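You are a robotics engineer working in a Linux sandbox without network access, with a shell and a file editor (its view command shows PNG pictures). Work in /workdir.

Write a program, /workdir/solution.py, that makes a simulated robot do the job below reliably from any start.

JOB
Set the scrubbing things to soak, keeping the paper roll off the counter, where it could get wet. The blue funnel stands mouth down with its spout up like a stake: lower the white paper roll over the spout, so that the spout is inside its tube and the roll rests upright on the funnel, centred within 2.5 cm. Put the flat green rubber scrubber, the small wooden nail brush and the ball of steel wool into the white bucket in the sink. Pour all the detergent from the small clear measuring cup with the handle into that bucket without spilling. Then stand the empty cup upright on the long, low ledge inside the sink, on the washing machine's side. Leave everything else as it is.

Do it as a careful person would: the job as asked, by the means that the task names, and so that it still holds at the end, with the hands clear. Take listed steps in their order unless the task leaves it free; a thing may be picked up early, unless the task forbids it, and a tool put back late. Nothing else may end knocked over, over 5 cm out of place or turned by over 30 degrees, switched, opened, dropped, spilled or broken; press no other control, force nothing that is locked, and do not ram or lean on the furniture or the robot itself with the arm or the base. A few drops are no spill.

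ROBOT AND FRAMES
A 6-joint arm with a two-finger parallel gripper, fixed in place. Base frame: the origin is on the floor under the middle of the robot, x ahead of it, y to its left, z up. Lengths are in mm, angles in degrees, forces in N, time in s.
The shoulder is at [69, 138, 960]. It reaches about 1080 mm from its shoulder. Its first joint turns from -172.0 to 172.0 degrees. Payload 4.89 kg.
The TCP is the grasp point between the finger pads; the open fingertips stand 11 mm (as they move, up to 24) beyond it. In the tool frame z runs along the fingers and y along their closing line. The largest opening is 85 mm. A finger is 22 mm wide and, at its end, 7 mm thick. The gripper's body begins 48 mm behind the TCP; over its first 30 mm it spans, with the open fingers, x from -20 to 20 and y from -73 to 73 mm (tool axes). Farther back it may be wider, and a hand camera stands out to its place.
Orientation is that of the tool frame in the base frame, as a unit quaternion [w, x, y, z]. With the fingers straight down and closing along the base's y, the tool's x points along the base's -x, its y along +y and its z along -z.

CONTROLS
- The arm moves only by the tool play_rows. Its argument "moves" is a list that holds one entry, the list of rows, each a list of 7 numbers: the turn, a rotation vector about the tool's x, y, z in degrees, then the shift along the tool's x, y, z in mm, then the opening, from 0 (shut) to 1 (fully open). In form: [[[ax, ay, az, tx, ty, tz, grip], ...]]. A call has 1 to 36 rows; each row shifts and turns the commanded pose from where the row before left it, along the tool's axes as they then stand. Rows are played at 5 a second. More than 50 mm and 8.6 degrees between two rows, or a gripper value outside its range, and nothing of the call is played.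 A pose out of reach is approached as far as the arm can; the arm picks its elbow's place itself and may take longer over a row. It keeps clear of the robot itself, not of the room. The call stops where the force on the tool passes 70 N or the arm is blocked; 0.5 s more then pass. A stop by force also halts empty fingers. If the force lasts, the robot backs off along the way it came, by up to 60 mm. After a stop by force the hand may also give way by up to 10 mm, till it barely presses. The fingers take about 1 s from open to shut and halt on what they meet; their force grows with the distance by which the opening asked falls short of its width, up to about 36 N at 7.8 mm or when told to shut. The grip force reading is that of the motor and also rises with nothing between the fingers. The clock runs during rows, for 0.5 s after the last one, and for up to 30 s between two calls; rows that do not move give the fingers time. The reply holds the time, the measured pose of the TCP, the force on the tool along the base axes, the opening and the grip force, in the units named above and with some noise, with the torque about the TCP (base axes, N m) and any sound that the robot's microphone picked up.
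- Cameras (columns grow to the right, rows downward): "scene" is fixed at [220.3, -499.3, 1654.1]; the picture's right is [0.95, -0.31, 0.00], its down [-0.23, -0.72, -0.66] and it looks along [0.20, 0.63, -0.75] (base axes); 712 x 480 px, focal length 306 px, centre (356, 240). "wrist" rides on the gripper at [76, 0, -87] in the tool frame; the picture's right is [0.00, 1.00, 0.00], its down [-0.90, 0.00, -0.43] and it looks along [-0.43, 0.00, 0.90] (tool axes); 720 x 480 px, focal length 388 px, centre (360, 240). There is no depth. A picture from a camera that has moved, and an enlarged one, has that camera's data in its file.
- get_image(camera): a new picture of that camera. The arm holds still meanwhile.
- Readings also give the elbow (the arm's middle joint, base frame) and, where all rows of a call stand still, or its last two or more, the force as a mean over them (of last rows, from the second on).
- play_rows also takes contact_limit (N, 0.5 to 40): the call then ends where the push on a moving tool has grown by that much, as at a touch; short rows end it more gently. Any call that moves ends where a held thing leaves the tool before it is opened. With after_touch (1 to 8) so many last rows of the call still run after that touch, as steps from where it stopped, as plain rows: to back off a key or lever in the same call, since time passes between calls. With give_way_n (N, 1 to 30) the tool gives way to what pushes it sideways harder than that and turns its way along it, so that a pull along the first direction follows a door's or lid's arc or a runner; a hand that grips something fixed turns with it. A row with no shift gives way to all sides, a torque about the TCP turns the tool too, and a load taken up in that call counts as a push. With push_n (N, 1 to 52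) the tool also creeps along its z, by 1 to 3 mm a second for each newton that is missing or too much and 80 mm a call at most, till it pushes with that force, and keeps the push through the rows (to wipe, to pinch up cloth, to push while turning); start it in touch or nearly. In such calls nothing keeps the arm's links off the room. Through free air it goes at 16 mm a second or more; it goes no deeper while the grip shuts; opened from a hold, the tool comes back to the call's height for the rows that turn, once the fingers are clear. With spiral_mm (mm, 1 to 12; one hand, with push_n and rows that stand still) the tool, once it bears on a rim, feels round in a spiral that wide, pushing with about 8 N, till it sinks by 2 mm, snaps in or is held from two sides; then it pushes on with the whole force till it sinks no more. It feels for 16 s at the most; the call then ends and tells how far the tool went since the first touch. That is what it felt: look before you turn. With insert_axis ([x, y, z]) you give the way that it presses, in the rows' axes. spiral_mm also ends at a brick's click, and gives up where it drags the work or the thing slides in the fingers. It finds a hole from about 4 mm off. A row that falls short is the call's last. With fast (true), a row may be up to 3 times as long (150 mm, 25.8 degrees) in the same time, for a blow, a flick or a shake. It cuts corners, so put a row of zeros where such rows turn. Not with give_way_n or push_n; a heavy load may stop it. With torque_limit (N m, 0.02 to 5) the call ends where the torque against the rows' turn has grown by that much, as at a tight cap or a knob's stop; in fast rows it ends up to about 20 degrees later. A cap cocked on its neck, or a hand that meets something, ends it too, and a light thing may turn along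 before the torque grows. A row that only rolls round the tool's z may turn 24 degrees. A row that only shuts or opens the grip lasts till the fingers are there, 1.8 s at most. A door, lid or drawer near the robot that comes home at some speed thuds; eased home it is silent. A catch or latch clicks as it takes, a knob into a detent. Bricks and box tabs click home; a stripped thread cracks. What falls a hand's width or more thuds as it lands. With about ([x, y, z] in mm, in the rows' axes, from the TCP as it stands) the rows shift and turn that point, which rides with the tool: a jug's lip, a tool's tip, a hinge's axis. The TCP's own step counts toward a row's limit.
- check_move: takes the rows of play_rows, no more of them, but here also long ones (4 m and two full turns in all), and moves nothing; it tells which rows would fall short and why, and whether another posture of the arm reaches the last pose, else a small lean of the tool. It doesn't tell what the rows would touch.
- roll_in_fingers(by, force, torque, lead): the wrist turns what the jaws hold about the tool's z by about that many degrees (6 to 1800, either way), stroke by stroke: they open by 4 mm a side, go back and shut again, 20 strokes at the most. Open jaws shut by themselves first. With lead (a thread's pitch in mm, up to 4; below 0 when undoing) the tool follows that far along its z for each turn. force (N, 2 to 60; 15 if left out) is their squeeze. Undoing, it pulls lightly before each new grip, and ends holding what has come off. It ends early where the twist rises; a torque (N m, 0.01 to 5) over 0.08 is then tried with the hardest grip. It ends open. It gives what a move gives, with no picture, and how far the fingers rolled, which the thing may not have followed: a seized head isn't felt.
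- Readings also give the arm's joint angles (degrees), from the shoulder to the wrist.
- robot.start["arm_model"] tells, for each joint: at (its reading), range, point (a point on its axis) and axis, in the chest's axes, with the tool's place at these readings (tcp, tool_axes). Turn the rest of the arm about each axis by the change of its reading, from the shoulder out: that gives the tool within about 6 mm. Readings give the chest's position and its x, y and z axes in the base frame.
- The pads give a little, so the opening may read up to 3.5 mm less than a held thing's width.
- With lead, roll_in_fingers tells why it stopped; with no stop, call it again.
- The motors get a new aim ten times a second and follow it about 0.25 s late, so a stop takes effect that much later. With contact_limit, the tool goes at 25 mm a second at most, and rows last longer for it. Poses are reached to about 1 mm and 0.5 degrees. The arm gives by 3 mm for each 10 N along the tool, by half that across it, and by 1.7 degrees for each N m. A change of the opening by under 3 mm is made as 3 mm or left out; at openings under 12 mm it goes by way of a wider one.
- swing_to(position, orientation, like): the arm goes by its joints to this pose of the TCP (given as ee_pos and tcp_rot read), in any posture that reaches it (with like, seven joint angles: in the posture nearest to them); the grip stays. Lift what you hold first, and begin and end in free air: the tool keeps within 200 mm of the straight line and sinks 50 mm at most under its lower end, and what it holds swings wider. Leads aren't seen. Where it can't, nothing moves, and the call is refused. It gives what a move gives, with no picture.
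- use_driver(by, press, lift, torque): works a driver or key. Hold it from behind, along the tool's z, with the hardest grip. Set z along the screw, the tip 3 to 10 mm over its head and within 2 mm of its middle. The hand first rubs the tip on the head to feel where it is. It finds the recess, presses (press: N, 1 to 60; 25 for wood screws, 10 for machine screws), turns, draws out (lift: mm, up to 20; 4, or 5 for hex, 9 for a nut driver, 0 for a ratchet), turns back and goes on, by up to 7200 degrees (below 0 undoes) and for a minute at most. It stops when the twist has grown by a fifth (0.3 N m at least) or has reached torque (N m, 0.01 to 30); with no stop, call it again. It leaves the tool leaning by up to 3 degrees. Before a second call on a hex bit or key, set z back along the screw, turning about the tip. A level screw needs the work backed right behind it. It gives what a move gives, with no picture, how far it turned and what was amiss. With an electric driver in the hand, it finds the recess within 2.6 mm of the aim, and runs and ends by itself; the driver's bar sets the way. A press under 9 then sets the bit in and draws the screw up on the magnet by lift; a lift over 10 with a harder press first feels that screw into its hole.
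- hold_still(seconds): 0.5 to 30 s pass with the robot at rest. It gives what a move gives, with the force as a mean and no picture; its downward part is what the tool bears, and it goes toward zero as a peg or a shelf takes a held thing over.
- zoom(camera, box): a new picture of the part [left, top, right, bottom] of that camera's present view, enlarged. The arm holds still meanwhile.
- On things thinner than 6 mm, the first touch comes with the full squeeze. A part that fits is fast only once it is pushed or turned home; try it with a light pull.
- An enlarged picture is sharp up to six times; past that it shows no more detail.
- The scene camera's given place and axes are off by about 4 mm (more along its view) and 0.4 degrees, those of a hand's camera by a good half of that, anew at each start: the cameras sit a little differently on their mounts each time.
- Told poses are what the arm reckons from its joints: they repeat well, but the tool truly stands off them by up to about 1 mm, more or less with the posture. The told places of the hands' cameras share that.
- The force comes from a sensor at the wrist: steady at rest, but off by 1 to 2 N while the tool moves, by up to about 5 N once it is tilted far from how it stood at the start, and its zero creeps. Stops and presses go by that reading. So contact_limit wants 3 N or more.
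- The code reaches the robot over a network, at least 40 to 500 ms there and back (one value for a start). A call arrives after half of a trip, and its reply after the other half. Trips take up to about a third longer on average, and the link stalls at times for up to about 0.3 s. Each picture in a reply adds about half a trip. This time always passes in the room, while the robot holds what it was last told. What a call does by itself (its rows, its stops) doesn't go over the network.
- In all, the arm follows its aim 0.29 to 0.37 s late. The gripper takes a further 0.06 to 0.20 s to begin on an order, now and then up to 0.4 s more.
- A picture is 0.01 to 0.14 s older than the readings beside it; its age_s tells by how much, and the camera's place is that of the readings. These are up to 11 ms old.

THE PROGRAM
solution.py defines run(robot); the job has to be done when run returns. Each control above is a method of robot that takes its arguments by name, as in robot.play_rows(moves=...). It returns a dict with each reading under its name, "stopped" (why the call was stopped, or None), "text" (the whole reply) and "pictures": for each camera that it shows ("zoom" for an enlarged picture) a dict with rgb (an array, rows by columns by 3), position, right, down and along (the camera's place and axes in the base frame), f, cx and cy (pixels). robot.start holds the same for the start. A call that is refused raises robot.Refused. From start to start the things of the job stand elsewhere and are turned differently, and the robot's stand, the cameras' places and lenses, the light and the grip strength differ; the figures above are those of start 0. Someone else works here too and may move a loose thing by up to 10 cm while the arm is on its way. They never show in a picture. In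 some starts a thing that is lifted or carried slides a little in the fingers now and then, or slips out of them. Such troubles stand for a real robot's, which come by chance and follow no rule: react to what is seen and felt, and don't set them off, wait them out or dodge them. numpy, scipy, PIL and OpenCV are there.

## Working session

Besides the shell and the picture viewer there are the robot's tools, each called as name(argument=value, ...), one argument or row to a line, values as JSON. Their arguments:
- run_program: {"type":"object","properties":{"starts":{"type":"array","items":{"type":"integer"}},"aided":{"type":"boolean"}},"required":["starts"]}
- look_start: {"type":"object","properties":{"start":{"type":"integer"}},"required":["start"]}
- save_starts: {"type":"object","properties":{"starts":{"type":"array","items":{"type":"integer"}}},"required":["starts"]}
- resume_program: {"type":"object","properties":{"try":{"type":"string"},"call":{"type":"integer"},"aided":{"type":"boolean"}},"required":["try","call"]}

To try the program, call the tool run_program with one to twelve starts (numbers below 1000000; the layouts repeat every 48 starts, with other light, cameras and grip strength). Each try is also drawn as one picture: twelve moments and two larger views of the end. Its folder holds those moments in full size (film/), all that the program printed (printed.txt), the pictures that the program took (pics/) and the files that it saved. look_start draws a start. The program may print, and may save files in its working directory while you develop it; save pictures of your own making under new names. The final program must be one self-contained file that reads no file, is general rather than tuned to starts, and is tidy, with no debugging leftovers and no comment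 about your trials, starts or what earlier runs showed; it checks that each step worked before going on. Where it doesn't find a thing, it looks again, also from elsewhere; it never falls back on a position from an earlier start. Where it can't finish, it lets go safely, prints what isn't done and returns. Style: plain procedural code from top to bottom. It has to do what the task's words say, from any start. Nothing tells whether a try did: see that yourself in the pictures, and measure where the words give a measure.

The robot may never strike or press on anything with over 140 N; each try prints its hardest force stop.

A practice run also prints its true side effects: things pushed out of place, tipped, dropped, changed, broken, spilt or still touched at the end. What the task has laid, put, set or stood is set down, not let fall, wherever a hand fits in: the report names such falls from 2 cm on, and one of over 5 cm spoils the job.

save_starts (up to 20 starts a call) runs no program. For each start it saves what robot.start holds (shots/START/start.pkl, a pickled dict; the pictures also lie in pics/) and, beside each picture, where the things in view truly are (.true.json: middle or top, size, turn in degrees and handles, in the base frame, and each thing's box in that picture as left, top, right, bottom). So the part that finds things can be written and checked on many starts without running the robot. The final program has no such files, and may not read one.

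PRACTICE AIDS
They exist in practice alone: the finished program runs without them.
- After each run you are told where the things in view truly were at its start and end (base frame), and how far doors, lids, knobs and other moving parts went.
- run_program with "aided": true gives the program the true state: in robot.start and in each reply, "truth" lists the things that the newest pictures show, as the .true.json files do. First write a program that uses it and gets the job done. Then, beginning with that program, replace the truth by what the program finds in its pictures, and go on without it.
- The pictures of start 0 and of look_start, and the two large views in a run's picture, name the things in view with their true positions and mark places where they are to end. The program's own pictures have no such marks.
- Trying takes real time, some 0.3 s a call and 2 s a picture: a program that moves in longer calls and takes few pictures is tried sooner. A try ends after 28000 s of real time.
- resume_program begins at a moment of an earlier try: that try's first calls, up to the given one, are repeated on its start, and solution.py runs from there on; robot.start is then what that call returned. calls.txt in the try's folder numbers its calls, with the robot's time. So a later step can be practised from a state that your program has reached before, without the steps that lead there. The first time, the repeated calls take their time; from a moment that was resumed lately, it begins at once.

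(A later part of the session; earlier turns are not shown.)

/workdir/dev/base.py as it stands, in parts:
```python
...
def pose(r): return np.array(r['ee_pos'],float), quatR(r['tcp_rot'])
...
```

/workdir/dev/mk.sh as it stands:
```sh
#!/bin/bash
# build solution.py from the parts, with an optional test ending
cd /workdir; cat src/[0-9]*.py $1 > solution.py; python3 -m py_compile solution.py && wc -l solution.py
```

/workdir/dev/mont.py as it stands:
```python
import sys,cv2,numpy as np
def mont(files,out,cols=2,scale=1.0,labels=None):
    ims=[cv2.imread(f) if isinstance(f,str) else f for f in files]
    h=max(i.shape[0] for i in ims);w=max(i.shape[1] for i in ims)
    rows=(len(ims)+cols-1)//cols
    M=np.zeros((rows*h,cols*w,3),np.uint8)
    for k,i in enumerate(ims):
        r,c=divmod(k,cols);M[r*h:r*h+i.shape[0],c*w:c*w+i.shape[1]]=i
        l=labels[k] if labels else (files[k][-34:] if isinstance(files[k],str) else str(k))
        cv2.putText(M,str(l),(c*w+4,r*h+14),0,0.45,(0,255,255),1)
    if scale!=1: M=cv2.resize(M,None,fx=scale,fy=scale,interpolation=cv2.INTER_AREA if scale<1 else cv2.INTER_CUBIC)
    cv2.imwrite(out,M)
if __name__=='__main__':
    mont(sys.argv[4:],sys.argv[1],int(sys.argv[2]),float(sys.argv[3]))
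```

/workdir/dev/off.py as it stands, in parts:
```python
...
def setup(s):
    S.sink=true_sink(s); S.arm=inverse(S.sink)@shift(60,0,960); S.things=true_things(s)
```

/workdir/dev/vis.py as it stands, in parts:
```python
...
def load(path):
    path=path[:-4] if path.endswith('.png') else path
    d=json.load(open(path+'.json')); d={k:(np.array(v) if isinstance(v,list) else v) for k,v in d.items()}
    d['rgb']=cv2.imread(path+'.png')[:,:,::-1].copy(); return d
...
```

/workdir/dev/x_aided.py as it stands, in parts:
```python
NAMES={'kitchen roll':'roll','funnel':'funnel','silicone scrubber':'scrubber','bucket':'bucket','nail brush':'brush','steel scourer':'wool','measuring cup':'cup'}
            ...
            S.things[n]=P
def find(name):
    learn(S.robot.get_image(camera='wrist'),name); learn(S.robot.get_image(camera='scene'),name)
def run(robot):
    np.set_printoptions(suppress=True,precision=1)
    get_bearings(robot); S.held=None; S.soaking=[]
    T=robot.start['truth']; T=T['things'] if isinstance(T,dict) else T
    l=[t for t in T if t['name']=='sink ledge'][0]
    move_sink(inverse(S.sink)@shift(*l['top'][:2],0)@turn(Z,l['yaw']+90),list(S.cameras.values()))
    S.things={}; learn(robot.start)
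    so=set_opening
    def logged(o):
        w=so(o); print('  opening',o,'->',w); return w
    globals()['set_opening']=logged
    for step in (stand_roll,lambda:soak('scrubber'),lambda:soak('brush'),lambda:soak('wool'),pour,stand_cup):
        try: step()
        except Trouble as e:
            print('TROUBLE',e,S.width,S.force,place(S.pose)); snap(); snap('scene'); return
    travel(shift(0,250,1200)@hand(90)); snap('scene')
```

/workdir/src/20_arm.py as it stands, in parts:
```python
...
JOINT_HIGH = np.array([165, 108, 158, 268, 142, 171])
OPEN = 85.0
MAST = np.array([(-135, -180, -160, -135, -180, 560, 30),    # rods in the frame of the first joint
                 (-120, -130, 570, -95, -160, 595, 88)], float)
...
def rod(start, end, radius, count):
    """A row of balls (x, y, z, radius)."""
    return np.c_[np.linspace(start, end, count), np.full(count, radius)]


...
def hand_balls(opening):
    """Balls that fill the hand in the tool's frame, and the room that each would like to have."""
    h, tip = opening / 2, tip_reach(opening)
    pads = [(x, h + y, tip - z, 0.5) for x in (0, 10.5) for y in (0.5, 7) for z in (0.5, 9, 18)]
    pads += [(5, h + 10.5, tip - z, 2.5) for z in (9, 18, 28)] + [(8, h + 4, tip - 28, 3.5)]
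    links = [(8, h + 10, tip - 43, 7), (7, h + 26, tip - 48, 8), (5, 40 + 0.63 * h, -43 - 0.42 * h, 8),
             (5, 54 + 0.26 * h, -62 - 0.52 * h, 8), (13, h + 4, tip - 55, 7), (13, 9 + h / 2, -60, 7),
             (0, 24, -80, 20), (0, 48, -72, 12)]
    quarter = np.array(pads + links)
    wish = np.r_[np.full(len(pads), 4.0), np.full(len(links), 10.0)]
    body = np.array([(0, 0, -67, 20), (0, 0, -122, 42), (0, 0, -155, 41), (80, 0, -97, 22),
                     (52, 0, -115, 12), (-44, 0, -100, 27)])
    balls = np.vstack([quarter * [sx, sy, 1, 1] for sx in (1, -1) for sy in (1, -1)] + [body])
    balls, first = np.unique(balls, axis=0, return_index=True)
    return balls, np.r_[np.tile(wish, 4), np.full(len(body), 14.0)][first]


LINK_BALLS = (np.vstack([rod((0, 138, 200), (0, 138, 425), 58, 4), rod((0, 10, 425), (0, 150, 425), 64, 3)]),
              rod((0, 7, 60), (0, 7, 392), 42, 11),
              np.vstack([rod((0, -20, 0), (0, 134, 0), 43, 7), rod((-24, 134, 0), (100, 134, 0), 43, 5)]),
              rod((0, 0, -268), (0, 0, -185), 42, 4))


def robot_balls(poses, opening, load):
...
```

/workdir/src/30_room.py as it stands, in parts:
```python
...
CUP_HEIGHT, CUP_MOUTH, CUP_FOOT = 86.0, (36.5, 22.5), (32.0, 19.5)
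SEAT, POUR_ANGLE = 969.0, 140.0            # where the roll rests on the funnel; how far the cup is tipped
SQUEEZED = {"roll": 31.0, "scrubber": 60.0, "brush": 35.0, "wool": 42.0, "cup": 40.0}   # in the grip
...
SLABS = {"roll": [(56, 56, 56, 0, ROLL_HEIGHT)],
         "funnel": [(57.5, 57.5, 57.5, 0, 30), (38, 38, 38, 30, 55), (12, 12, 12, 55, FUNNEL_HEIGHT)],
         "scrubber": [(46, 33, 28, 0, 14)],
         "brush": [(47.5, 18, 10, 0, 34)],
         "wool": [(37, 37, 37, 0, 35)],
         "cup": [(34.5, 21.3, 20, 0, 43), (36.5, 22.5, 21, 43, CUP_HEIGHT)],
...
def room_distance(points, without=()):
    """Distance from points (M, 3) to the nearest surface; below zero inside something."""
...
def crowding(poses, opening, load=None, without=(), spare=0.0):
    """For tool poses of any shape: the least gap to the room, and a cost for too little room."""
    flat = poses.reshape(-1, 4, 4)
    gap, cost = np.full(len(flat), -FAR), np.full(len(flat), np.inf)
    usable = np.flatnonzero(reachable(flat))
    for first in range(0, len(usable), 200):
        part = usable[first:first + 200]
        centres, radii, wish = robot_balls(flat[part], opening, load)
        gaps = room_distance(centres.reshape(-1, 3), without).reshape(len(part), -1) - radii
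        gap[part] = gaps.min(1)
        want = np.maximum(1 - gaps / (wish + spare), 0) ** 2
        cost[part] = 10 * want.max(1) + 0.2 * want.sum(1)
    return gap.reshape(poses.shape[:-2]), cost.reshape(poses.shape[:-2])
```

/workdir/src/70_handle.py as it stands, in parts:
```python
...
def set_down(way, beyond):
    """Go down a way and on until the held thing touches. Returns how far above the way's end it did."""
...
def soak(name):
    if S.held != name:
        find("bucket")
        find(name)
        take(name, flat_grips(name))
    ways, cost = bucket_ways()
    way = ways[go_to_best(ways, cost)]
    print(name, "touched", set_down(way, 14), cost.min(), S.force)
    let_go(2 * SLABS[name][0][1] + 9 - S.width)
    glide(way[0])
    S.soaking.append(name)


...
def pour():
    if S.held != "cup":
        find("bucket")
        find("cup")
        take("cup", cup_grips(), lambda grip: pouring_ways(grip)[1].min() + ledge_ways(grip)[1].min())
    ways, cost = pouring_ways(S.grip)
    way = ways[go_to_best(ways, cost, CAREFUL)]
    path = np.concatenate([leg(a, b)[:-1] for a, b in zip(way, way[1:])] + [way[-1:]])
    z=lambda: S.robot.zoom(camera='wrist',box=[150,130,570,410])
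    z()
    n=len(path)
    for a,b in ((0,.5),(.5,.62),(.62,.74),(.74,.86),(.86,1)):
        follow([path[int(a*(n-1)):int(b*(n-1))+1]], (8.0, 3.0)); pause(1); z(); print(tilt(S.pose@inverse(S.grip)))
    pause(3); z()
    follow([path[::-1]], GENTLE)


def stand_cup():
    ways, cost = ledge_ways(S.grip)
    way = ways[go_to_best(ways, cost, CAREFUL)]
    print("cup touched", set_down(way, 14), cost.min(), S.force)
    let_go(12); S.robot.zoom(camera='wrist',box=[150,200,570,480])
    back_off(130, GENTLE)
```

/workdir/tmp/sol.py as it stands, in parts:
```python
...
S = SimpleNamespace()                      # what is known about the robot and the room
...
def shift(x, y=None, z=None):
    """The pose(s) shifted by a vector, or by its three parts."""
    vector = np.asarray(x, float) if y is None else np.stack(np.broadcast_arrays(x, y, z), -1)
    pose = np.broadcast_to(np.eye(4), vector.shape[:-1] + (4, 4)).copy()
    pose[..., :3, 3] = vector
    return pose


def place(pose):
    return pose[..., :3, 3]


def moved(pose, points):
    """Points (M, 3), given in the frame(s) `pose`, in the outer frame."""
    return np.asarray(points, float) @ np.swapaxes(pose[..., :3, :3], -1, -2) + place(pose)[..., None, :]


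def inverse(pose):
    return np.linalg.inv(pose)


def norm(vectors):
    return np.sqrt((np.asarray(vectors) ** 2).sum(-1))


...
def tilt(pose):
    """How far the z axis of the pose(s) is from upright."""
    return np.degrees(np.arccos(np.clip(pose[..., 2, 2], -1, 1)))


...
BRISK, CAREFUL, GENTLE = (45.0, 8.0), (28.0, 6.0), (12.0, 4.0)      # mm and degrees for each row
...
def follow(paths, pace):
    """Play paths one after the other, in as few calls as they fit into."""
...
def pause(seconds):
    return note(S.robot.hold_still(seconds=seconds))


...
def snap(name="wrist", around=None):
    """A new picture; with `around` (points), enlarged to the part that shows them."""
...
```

```bash
cd /workdir; python3 dev/mont.py tmp/m.png 8 0.32 $(ls runs/019_start*/pics/*zoom.png)
```

```text
(no output)
```

View /workdir/tmp/m.png

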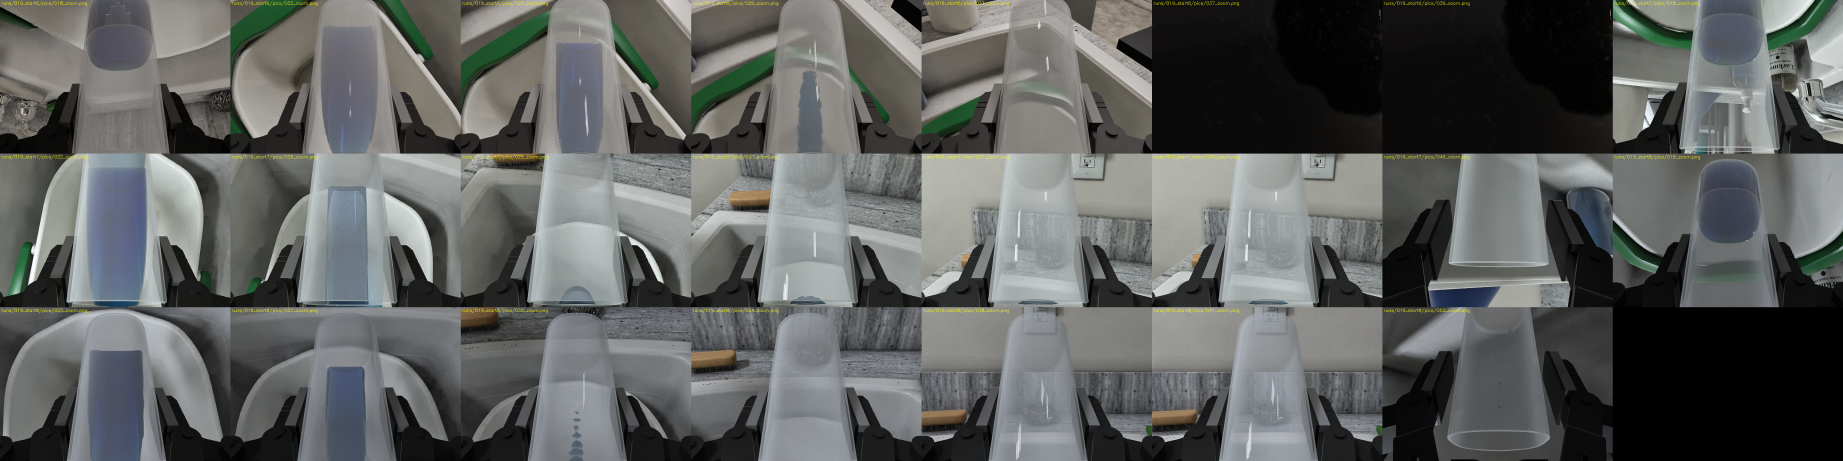

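View /workdir/runs/019_start6/film.png

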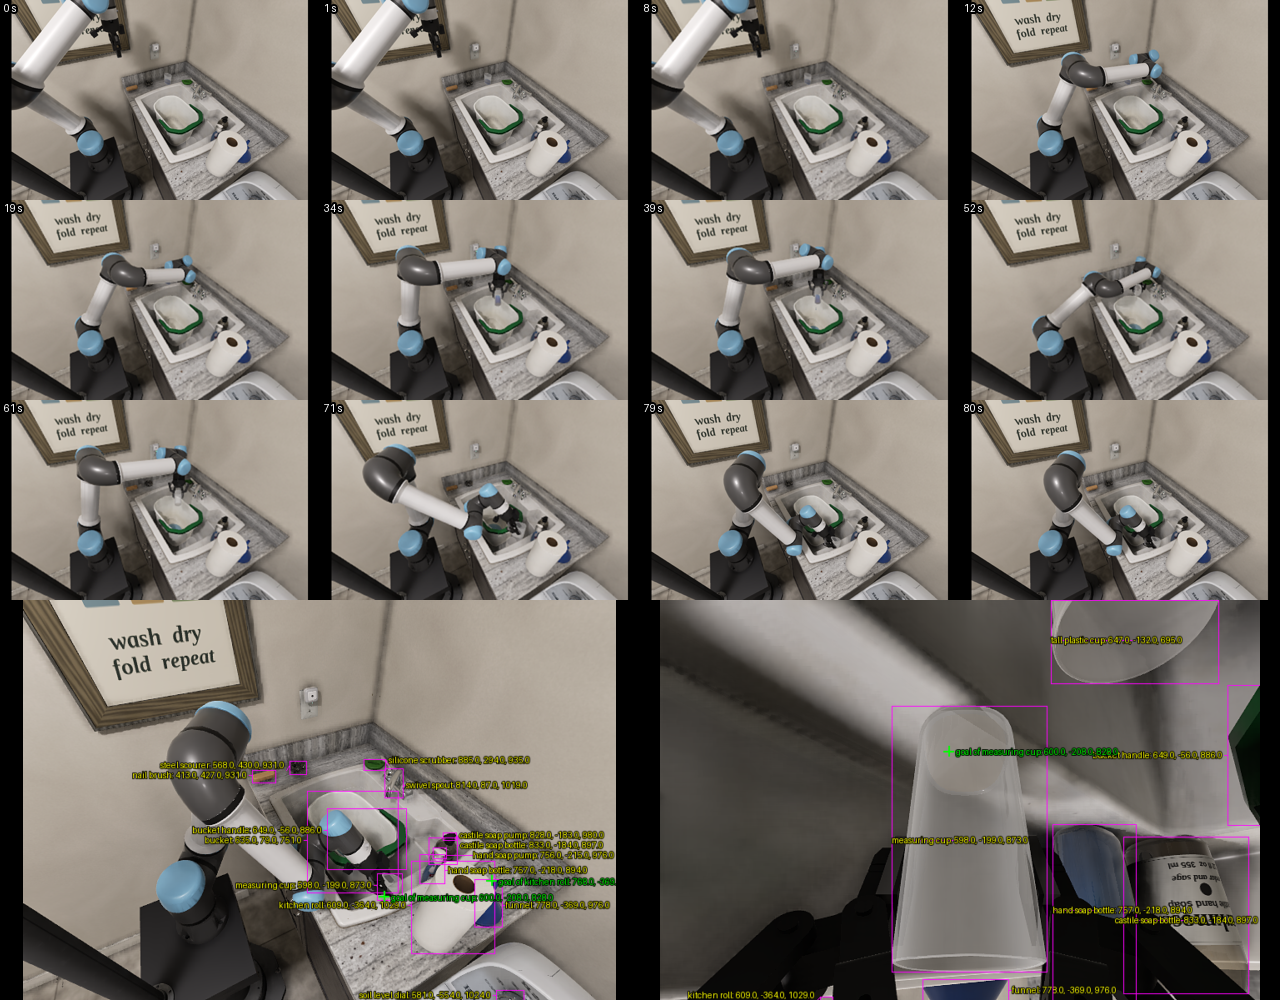

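```bash
cd /workdir; ls runs/019_start6/pics/*.png; python3 - <<'E'
import cv2,glob,sys
sys.path.insert(0,'dev'); from mont import mont
z=sorted(glob.glob('runs/019_start6/pics/*zoom.png')); w=sorted(glob.glob('runs/019_start6/pics/*wrist.png'))[-1]
a=cv2.resize(cv2.imread(w)[130:410,150:570],(720,480))
mont([z[0],z[2],z[4],(255*(cv2.imread(z[5])/255)**0.4).astype('uint8'),a,w],'tmp/m.png',3,0.7,labels=range(6))
E
```

```text
runs/019_start6/pics/000_scene.png
runs/019_start6/pics/000_wrist.png
runs/019_start6/pics/001_wrist.png
runs/019_start6/pics/002_scene.png
runs/019_start6/pics/003_wrist.png
runs/019_start6/pics/004_scene.png
runs/019_start6/pics/008_wrist.png
runs/019_start6/pics/009_scene.png
runs/019_start6/pics/018_zoom.png
runs/019_start6/pics/022_zoom.png
runs/019_start6/pics/026_zoom.png
runs/019_start6/pics/029_zoom.png
runs/019_start6/pics/033_zoom.png
runs/019_start6/pics/037_zoom.png
runs/019_start6/pics/039_zoom.png
runs/019_start6/pics/048_wrist.png
runs/019_start6/pics/049_scene.png
```

View /workdir/tmp/m.png

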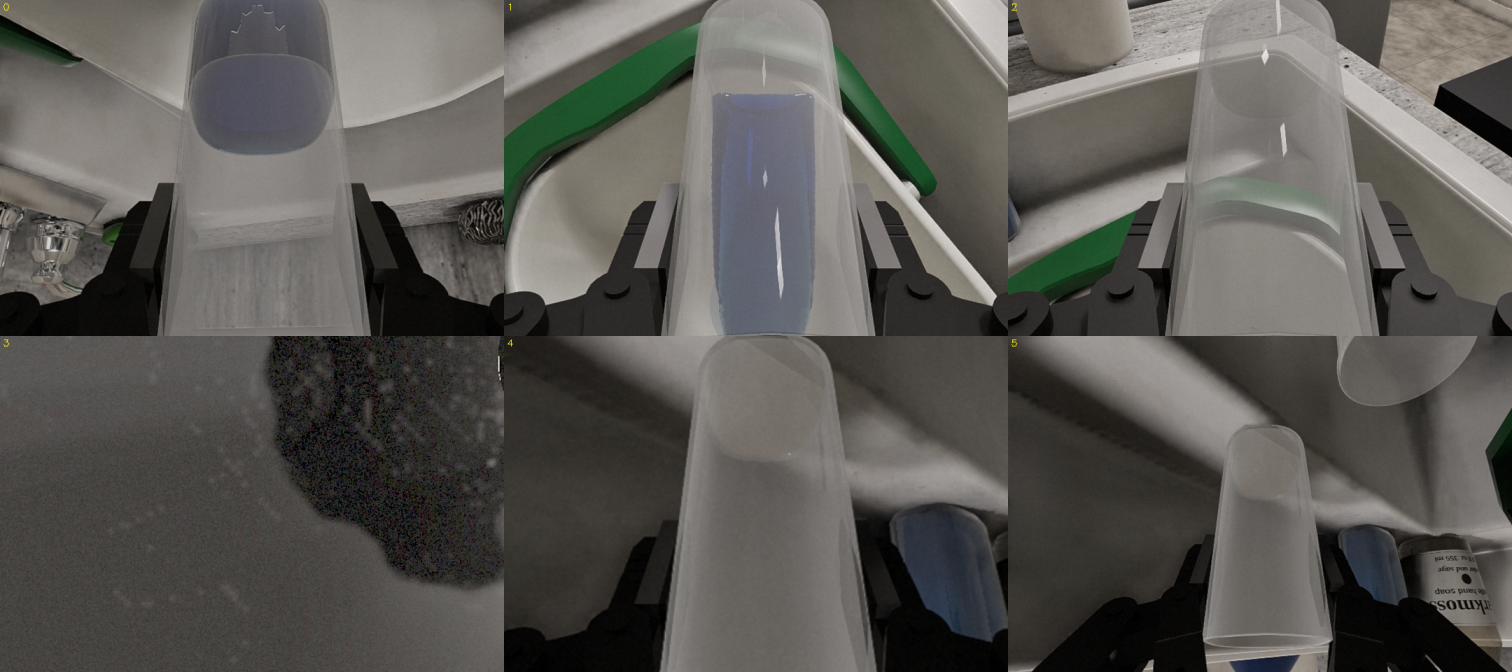

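```bash
cd /workdir/dev; cat > t9.py <<'E'
from off import *
setup(6); K=inverse(S.sink)
for n in ('033','037','039'):
    d=json.load(open(f'../runs/019_start6/pics/{n}_zoom.json'))
    C=shift(d['position']); C[:3,:3]=np.array([d['right'],d['down'],d['along']]).T
    C=K@C; print(place(C),C[:3,2].round(2)*100,room_distance(place(C)[None]))
E
python3 t9.py; tail -14 ../runs/019_start6/calls.txt
```

```text
[  72.3  350.3 1167.4] [-39. -67. -63.] [270.3]
[  95.7  392.1 1126.7] [-48. -84. -26.] [151.]
[  95.7  392.1 1126.6] [-48. -84. -26.] [151.]
26 47.8 s hold_still
27 47.8 s zoom
28 50.8 s play_rows
29 52.4 s hold_still
30 52.4 s zoom
31 56.0 s hold_still
32 56.1 s zoom
33 61.1 s play_rows
34 66.0 s play_rows
35 71.0 s play_rows
36 73.1 s play_rows
37 79.3 s play_rows
38 79.3 s get_image
39 79.5 s get_image
```

```bash
cd /workdir; python3 - <<'E'
p='src/70_handle.py'; s=open(p).read()
i=s.index("    z=lambda"); j=s.index("    follow([path[::-1]], GENTLE)")
s=s[:i]+"    follow([path], (8.0, 2.5))\n    pause(3)\n"+s[j:]
s=s.replace("; S.robot.zoom(camera='wrist',box=[150,200,570,480])","")
s=s.replace("set_down(way, 14)","set_down(way, 30)")
open(p,'w').write(s)
p='src/30_room.py'; s=open(p).read()
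s=s.replace("969.0, 140.0","969.0, 120.0")
s=s.replace("        gap[part] = gaps.min(1)\n","        lens = moved(flat[part], [CAMERA_BALL[:3]])\n        gaps[:, FOREARM_BALLS] = np.minimum(gaps[:, FOREARM_BALLS], norm(centres[:, FOREARM_BALLS] - lens) - 75)\n        gap[part] = gaps.min(1)\n")
open(p,'w').write(s)
p='src/20_arm.py'; s=open(p).read()
s=s.replace("(0, 0, -155, 41), (80, 0, -97, 22),","(0, 0, -155, 41), CAMERA_BALL,")
s=s.replace("OPEN = 85.0\n","OPEN, CAMERA_BALL = 85.0, (80, 0, -97, 22)\n")
s=s.replace("              rod((0, 0, -268), (0, 0, -185), 42, 4))\n","              rod((0, 0, -268), (0, 0, -185), 42, 4))\nFOREARM_BALLS = slice(len(LINK_BALLS[0]), len(LINK_BALLS[0]) + len(LINK_BALLS[1]))\n")
open(p,'w').write(s)
p='dev/x_aided.py'; s=open(p).read()
s=s.replace("def find(name):","""LAST={}
def watch(label):
    seen={}
    for c in ('wrist','scene'):
        for t in S.robot.get_image(camera=c)['truth']: seen[t['name']]=t
    for k,t in seen.items():
        n=NAMES.get(k)
        if not n: continue
        c=moved(inverse(S.sink),[t['centre']])[0]
        if n==S.held:
            d=c-moved(S.pose@inverse(S.grip),[[0,0,SLABS[n][-1][4]/2]])[0]
            print('   [%s] held %s off %s tilt %s (model %.0f) w %.1f'%(label,n,d,t['tilt'],tilt(S.pose@inverse(S.grip)),S.width)); LAST.pop(n,None)
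        else:
            if n in LAST and norm(c-LAST[n])>3: print('   [%s] MOVED'%label,n,LAST[n],c,t['tilt'],'tcp',place(S.pose))
            LAST[n]=c
def find(name):
    watch('find '+name)""")
s=s.replace("    so=set_opening\n","""    so=set_opening
    bo,gb=back_off,go_to_best
    def bo2(*a):
        bo(*a)
        if S.held: watch('lifted')
    def gb2(*a):
        i=gb(*a)
        if S.held: watch('arrived')
        return i
    globals().update(back_off=bo2,go_to_best=gb2)
""").replace("w=so(o); print('  opening',o,'->',w); return w","""w=so(o)
        if o==0: print('  shut',w)
        return w""").replace("snap(); snap('scene'); return","watch('trouble'); print({k:v for k,v in LAST.items()}); return")
open(p,'w').write(s)
E
dev/mk.sh dev/x_aided.py
```

```text
960 solution.py
```

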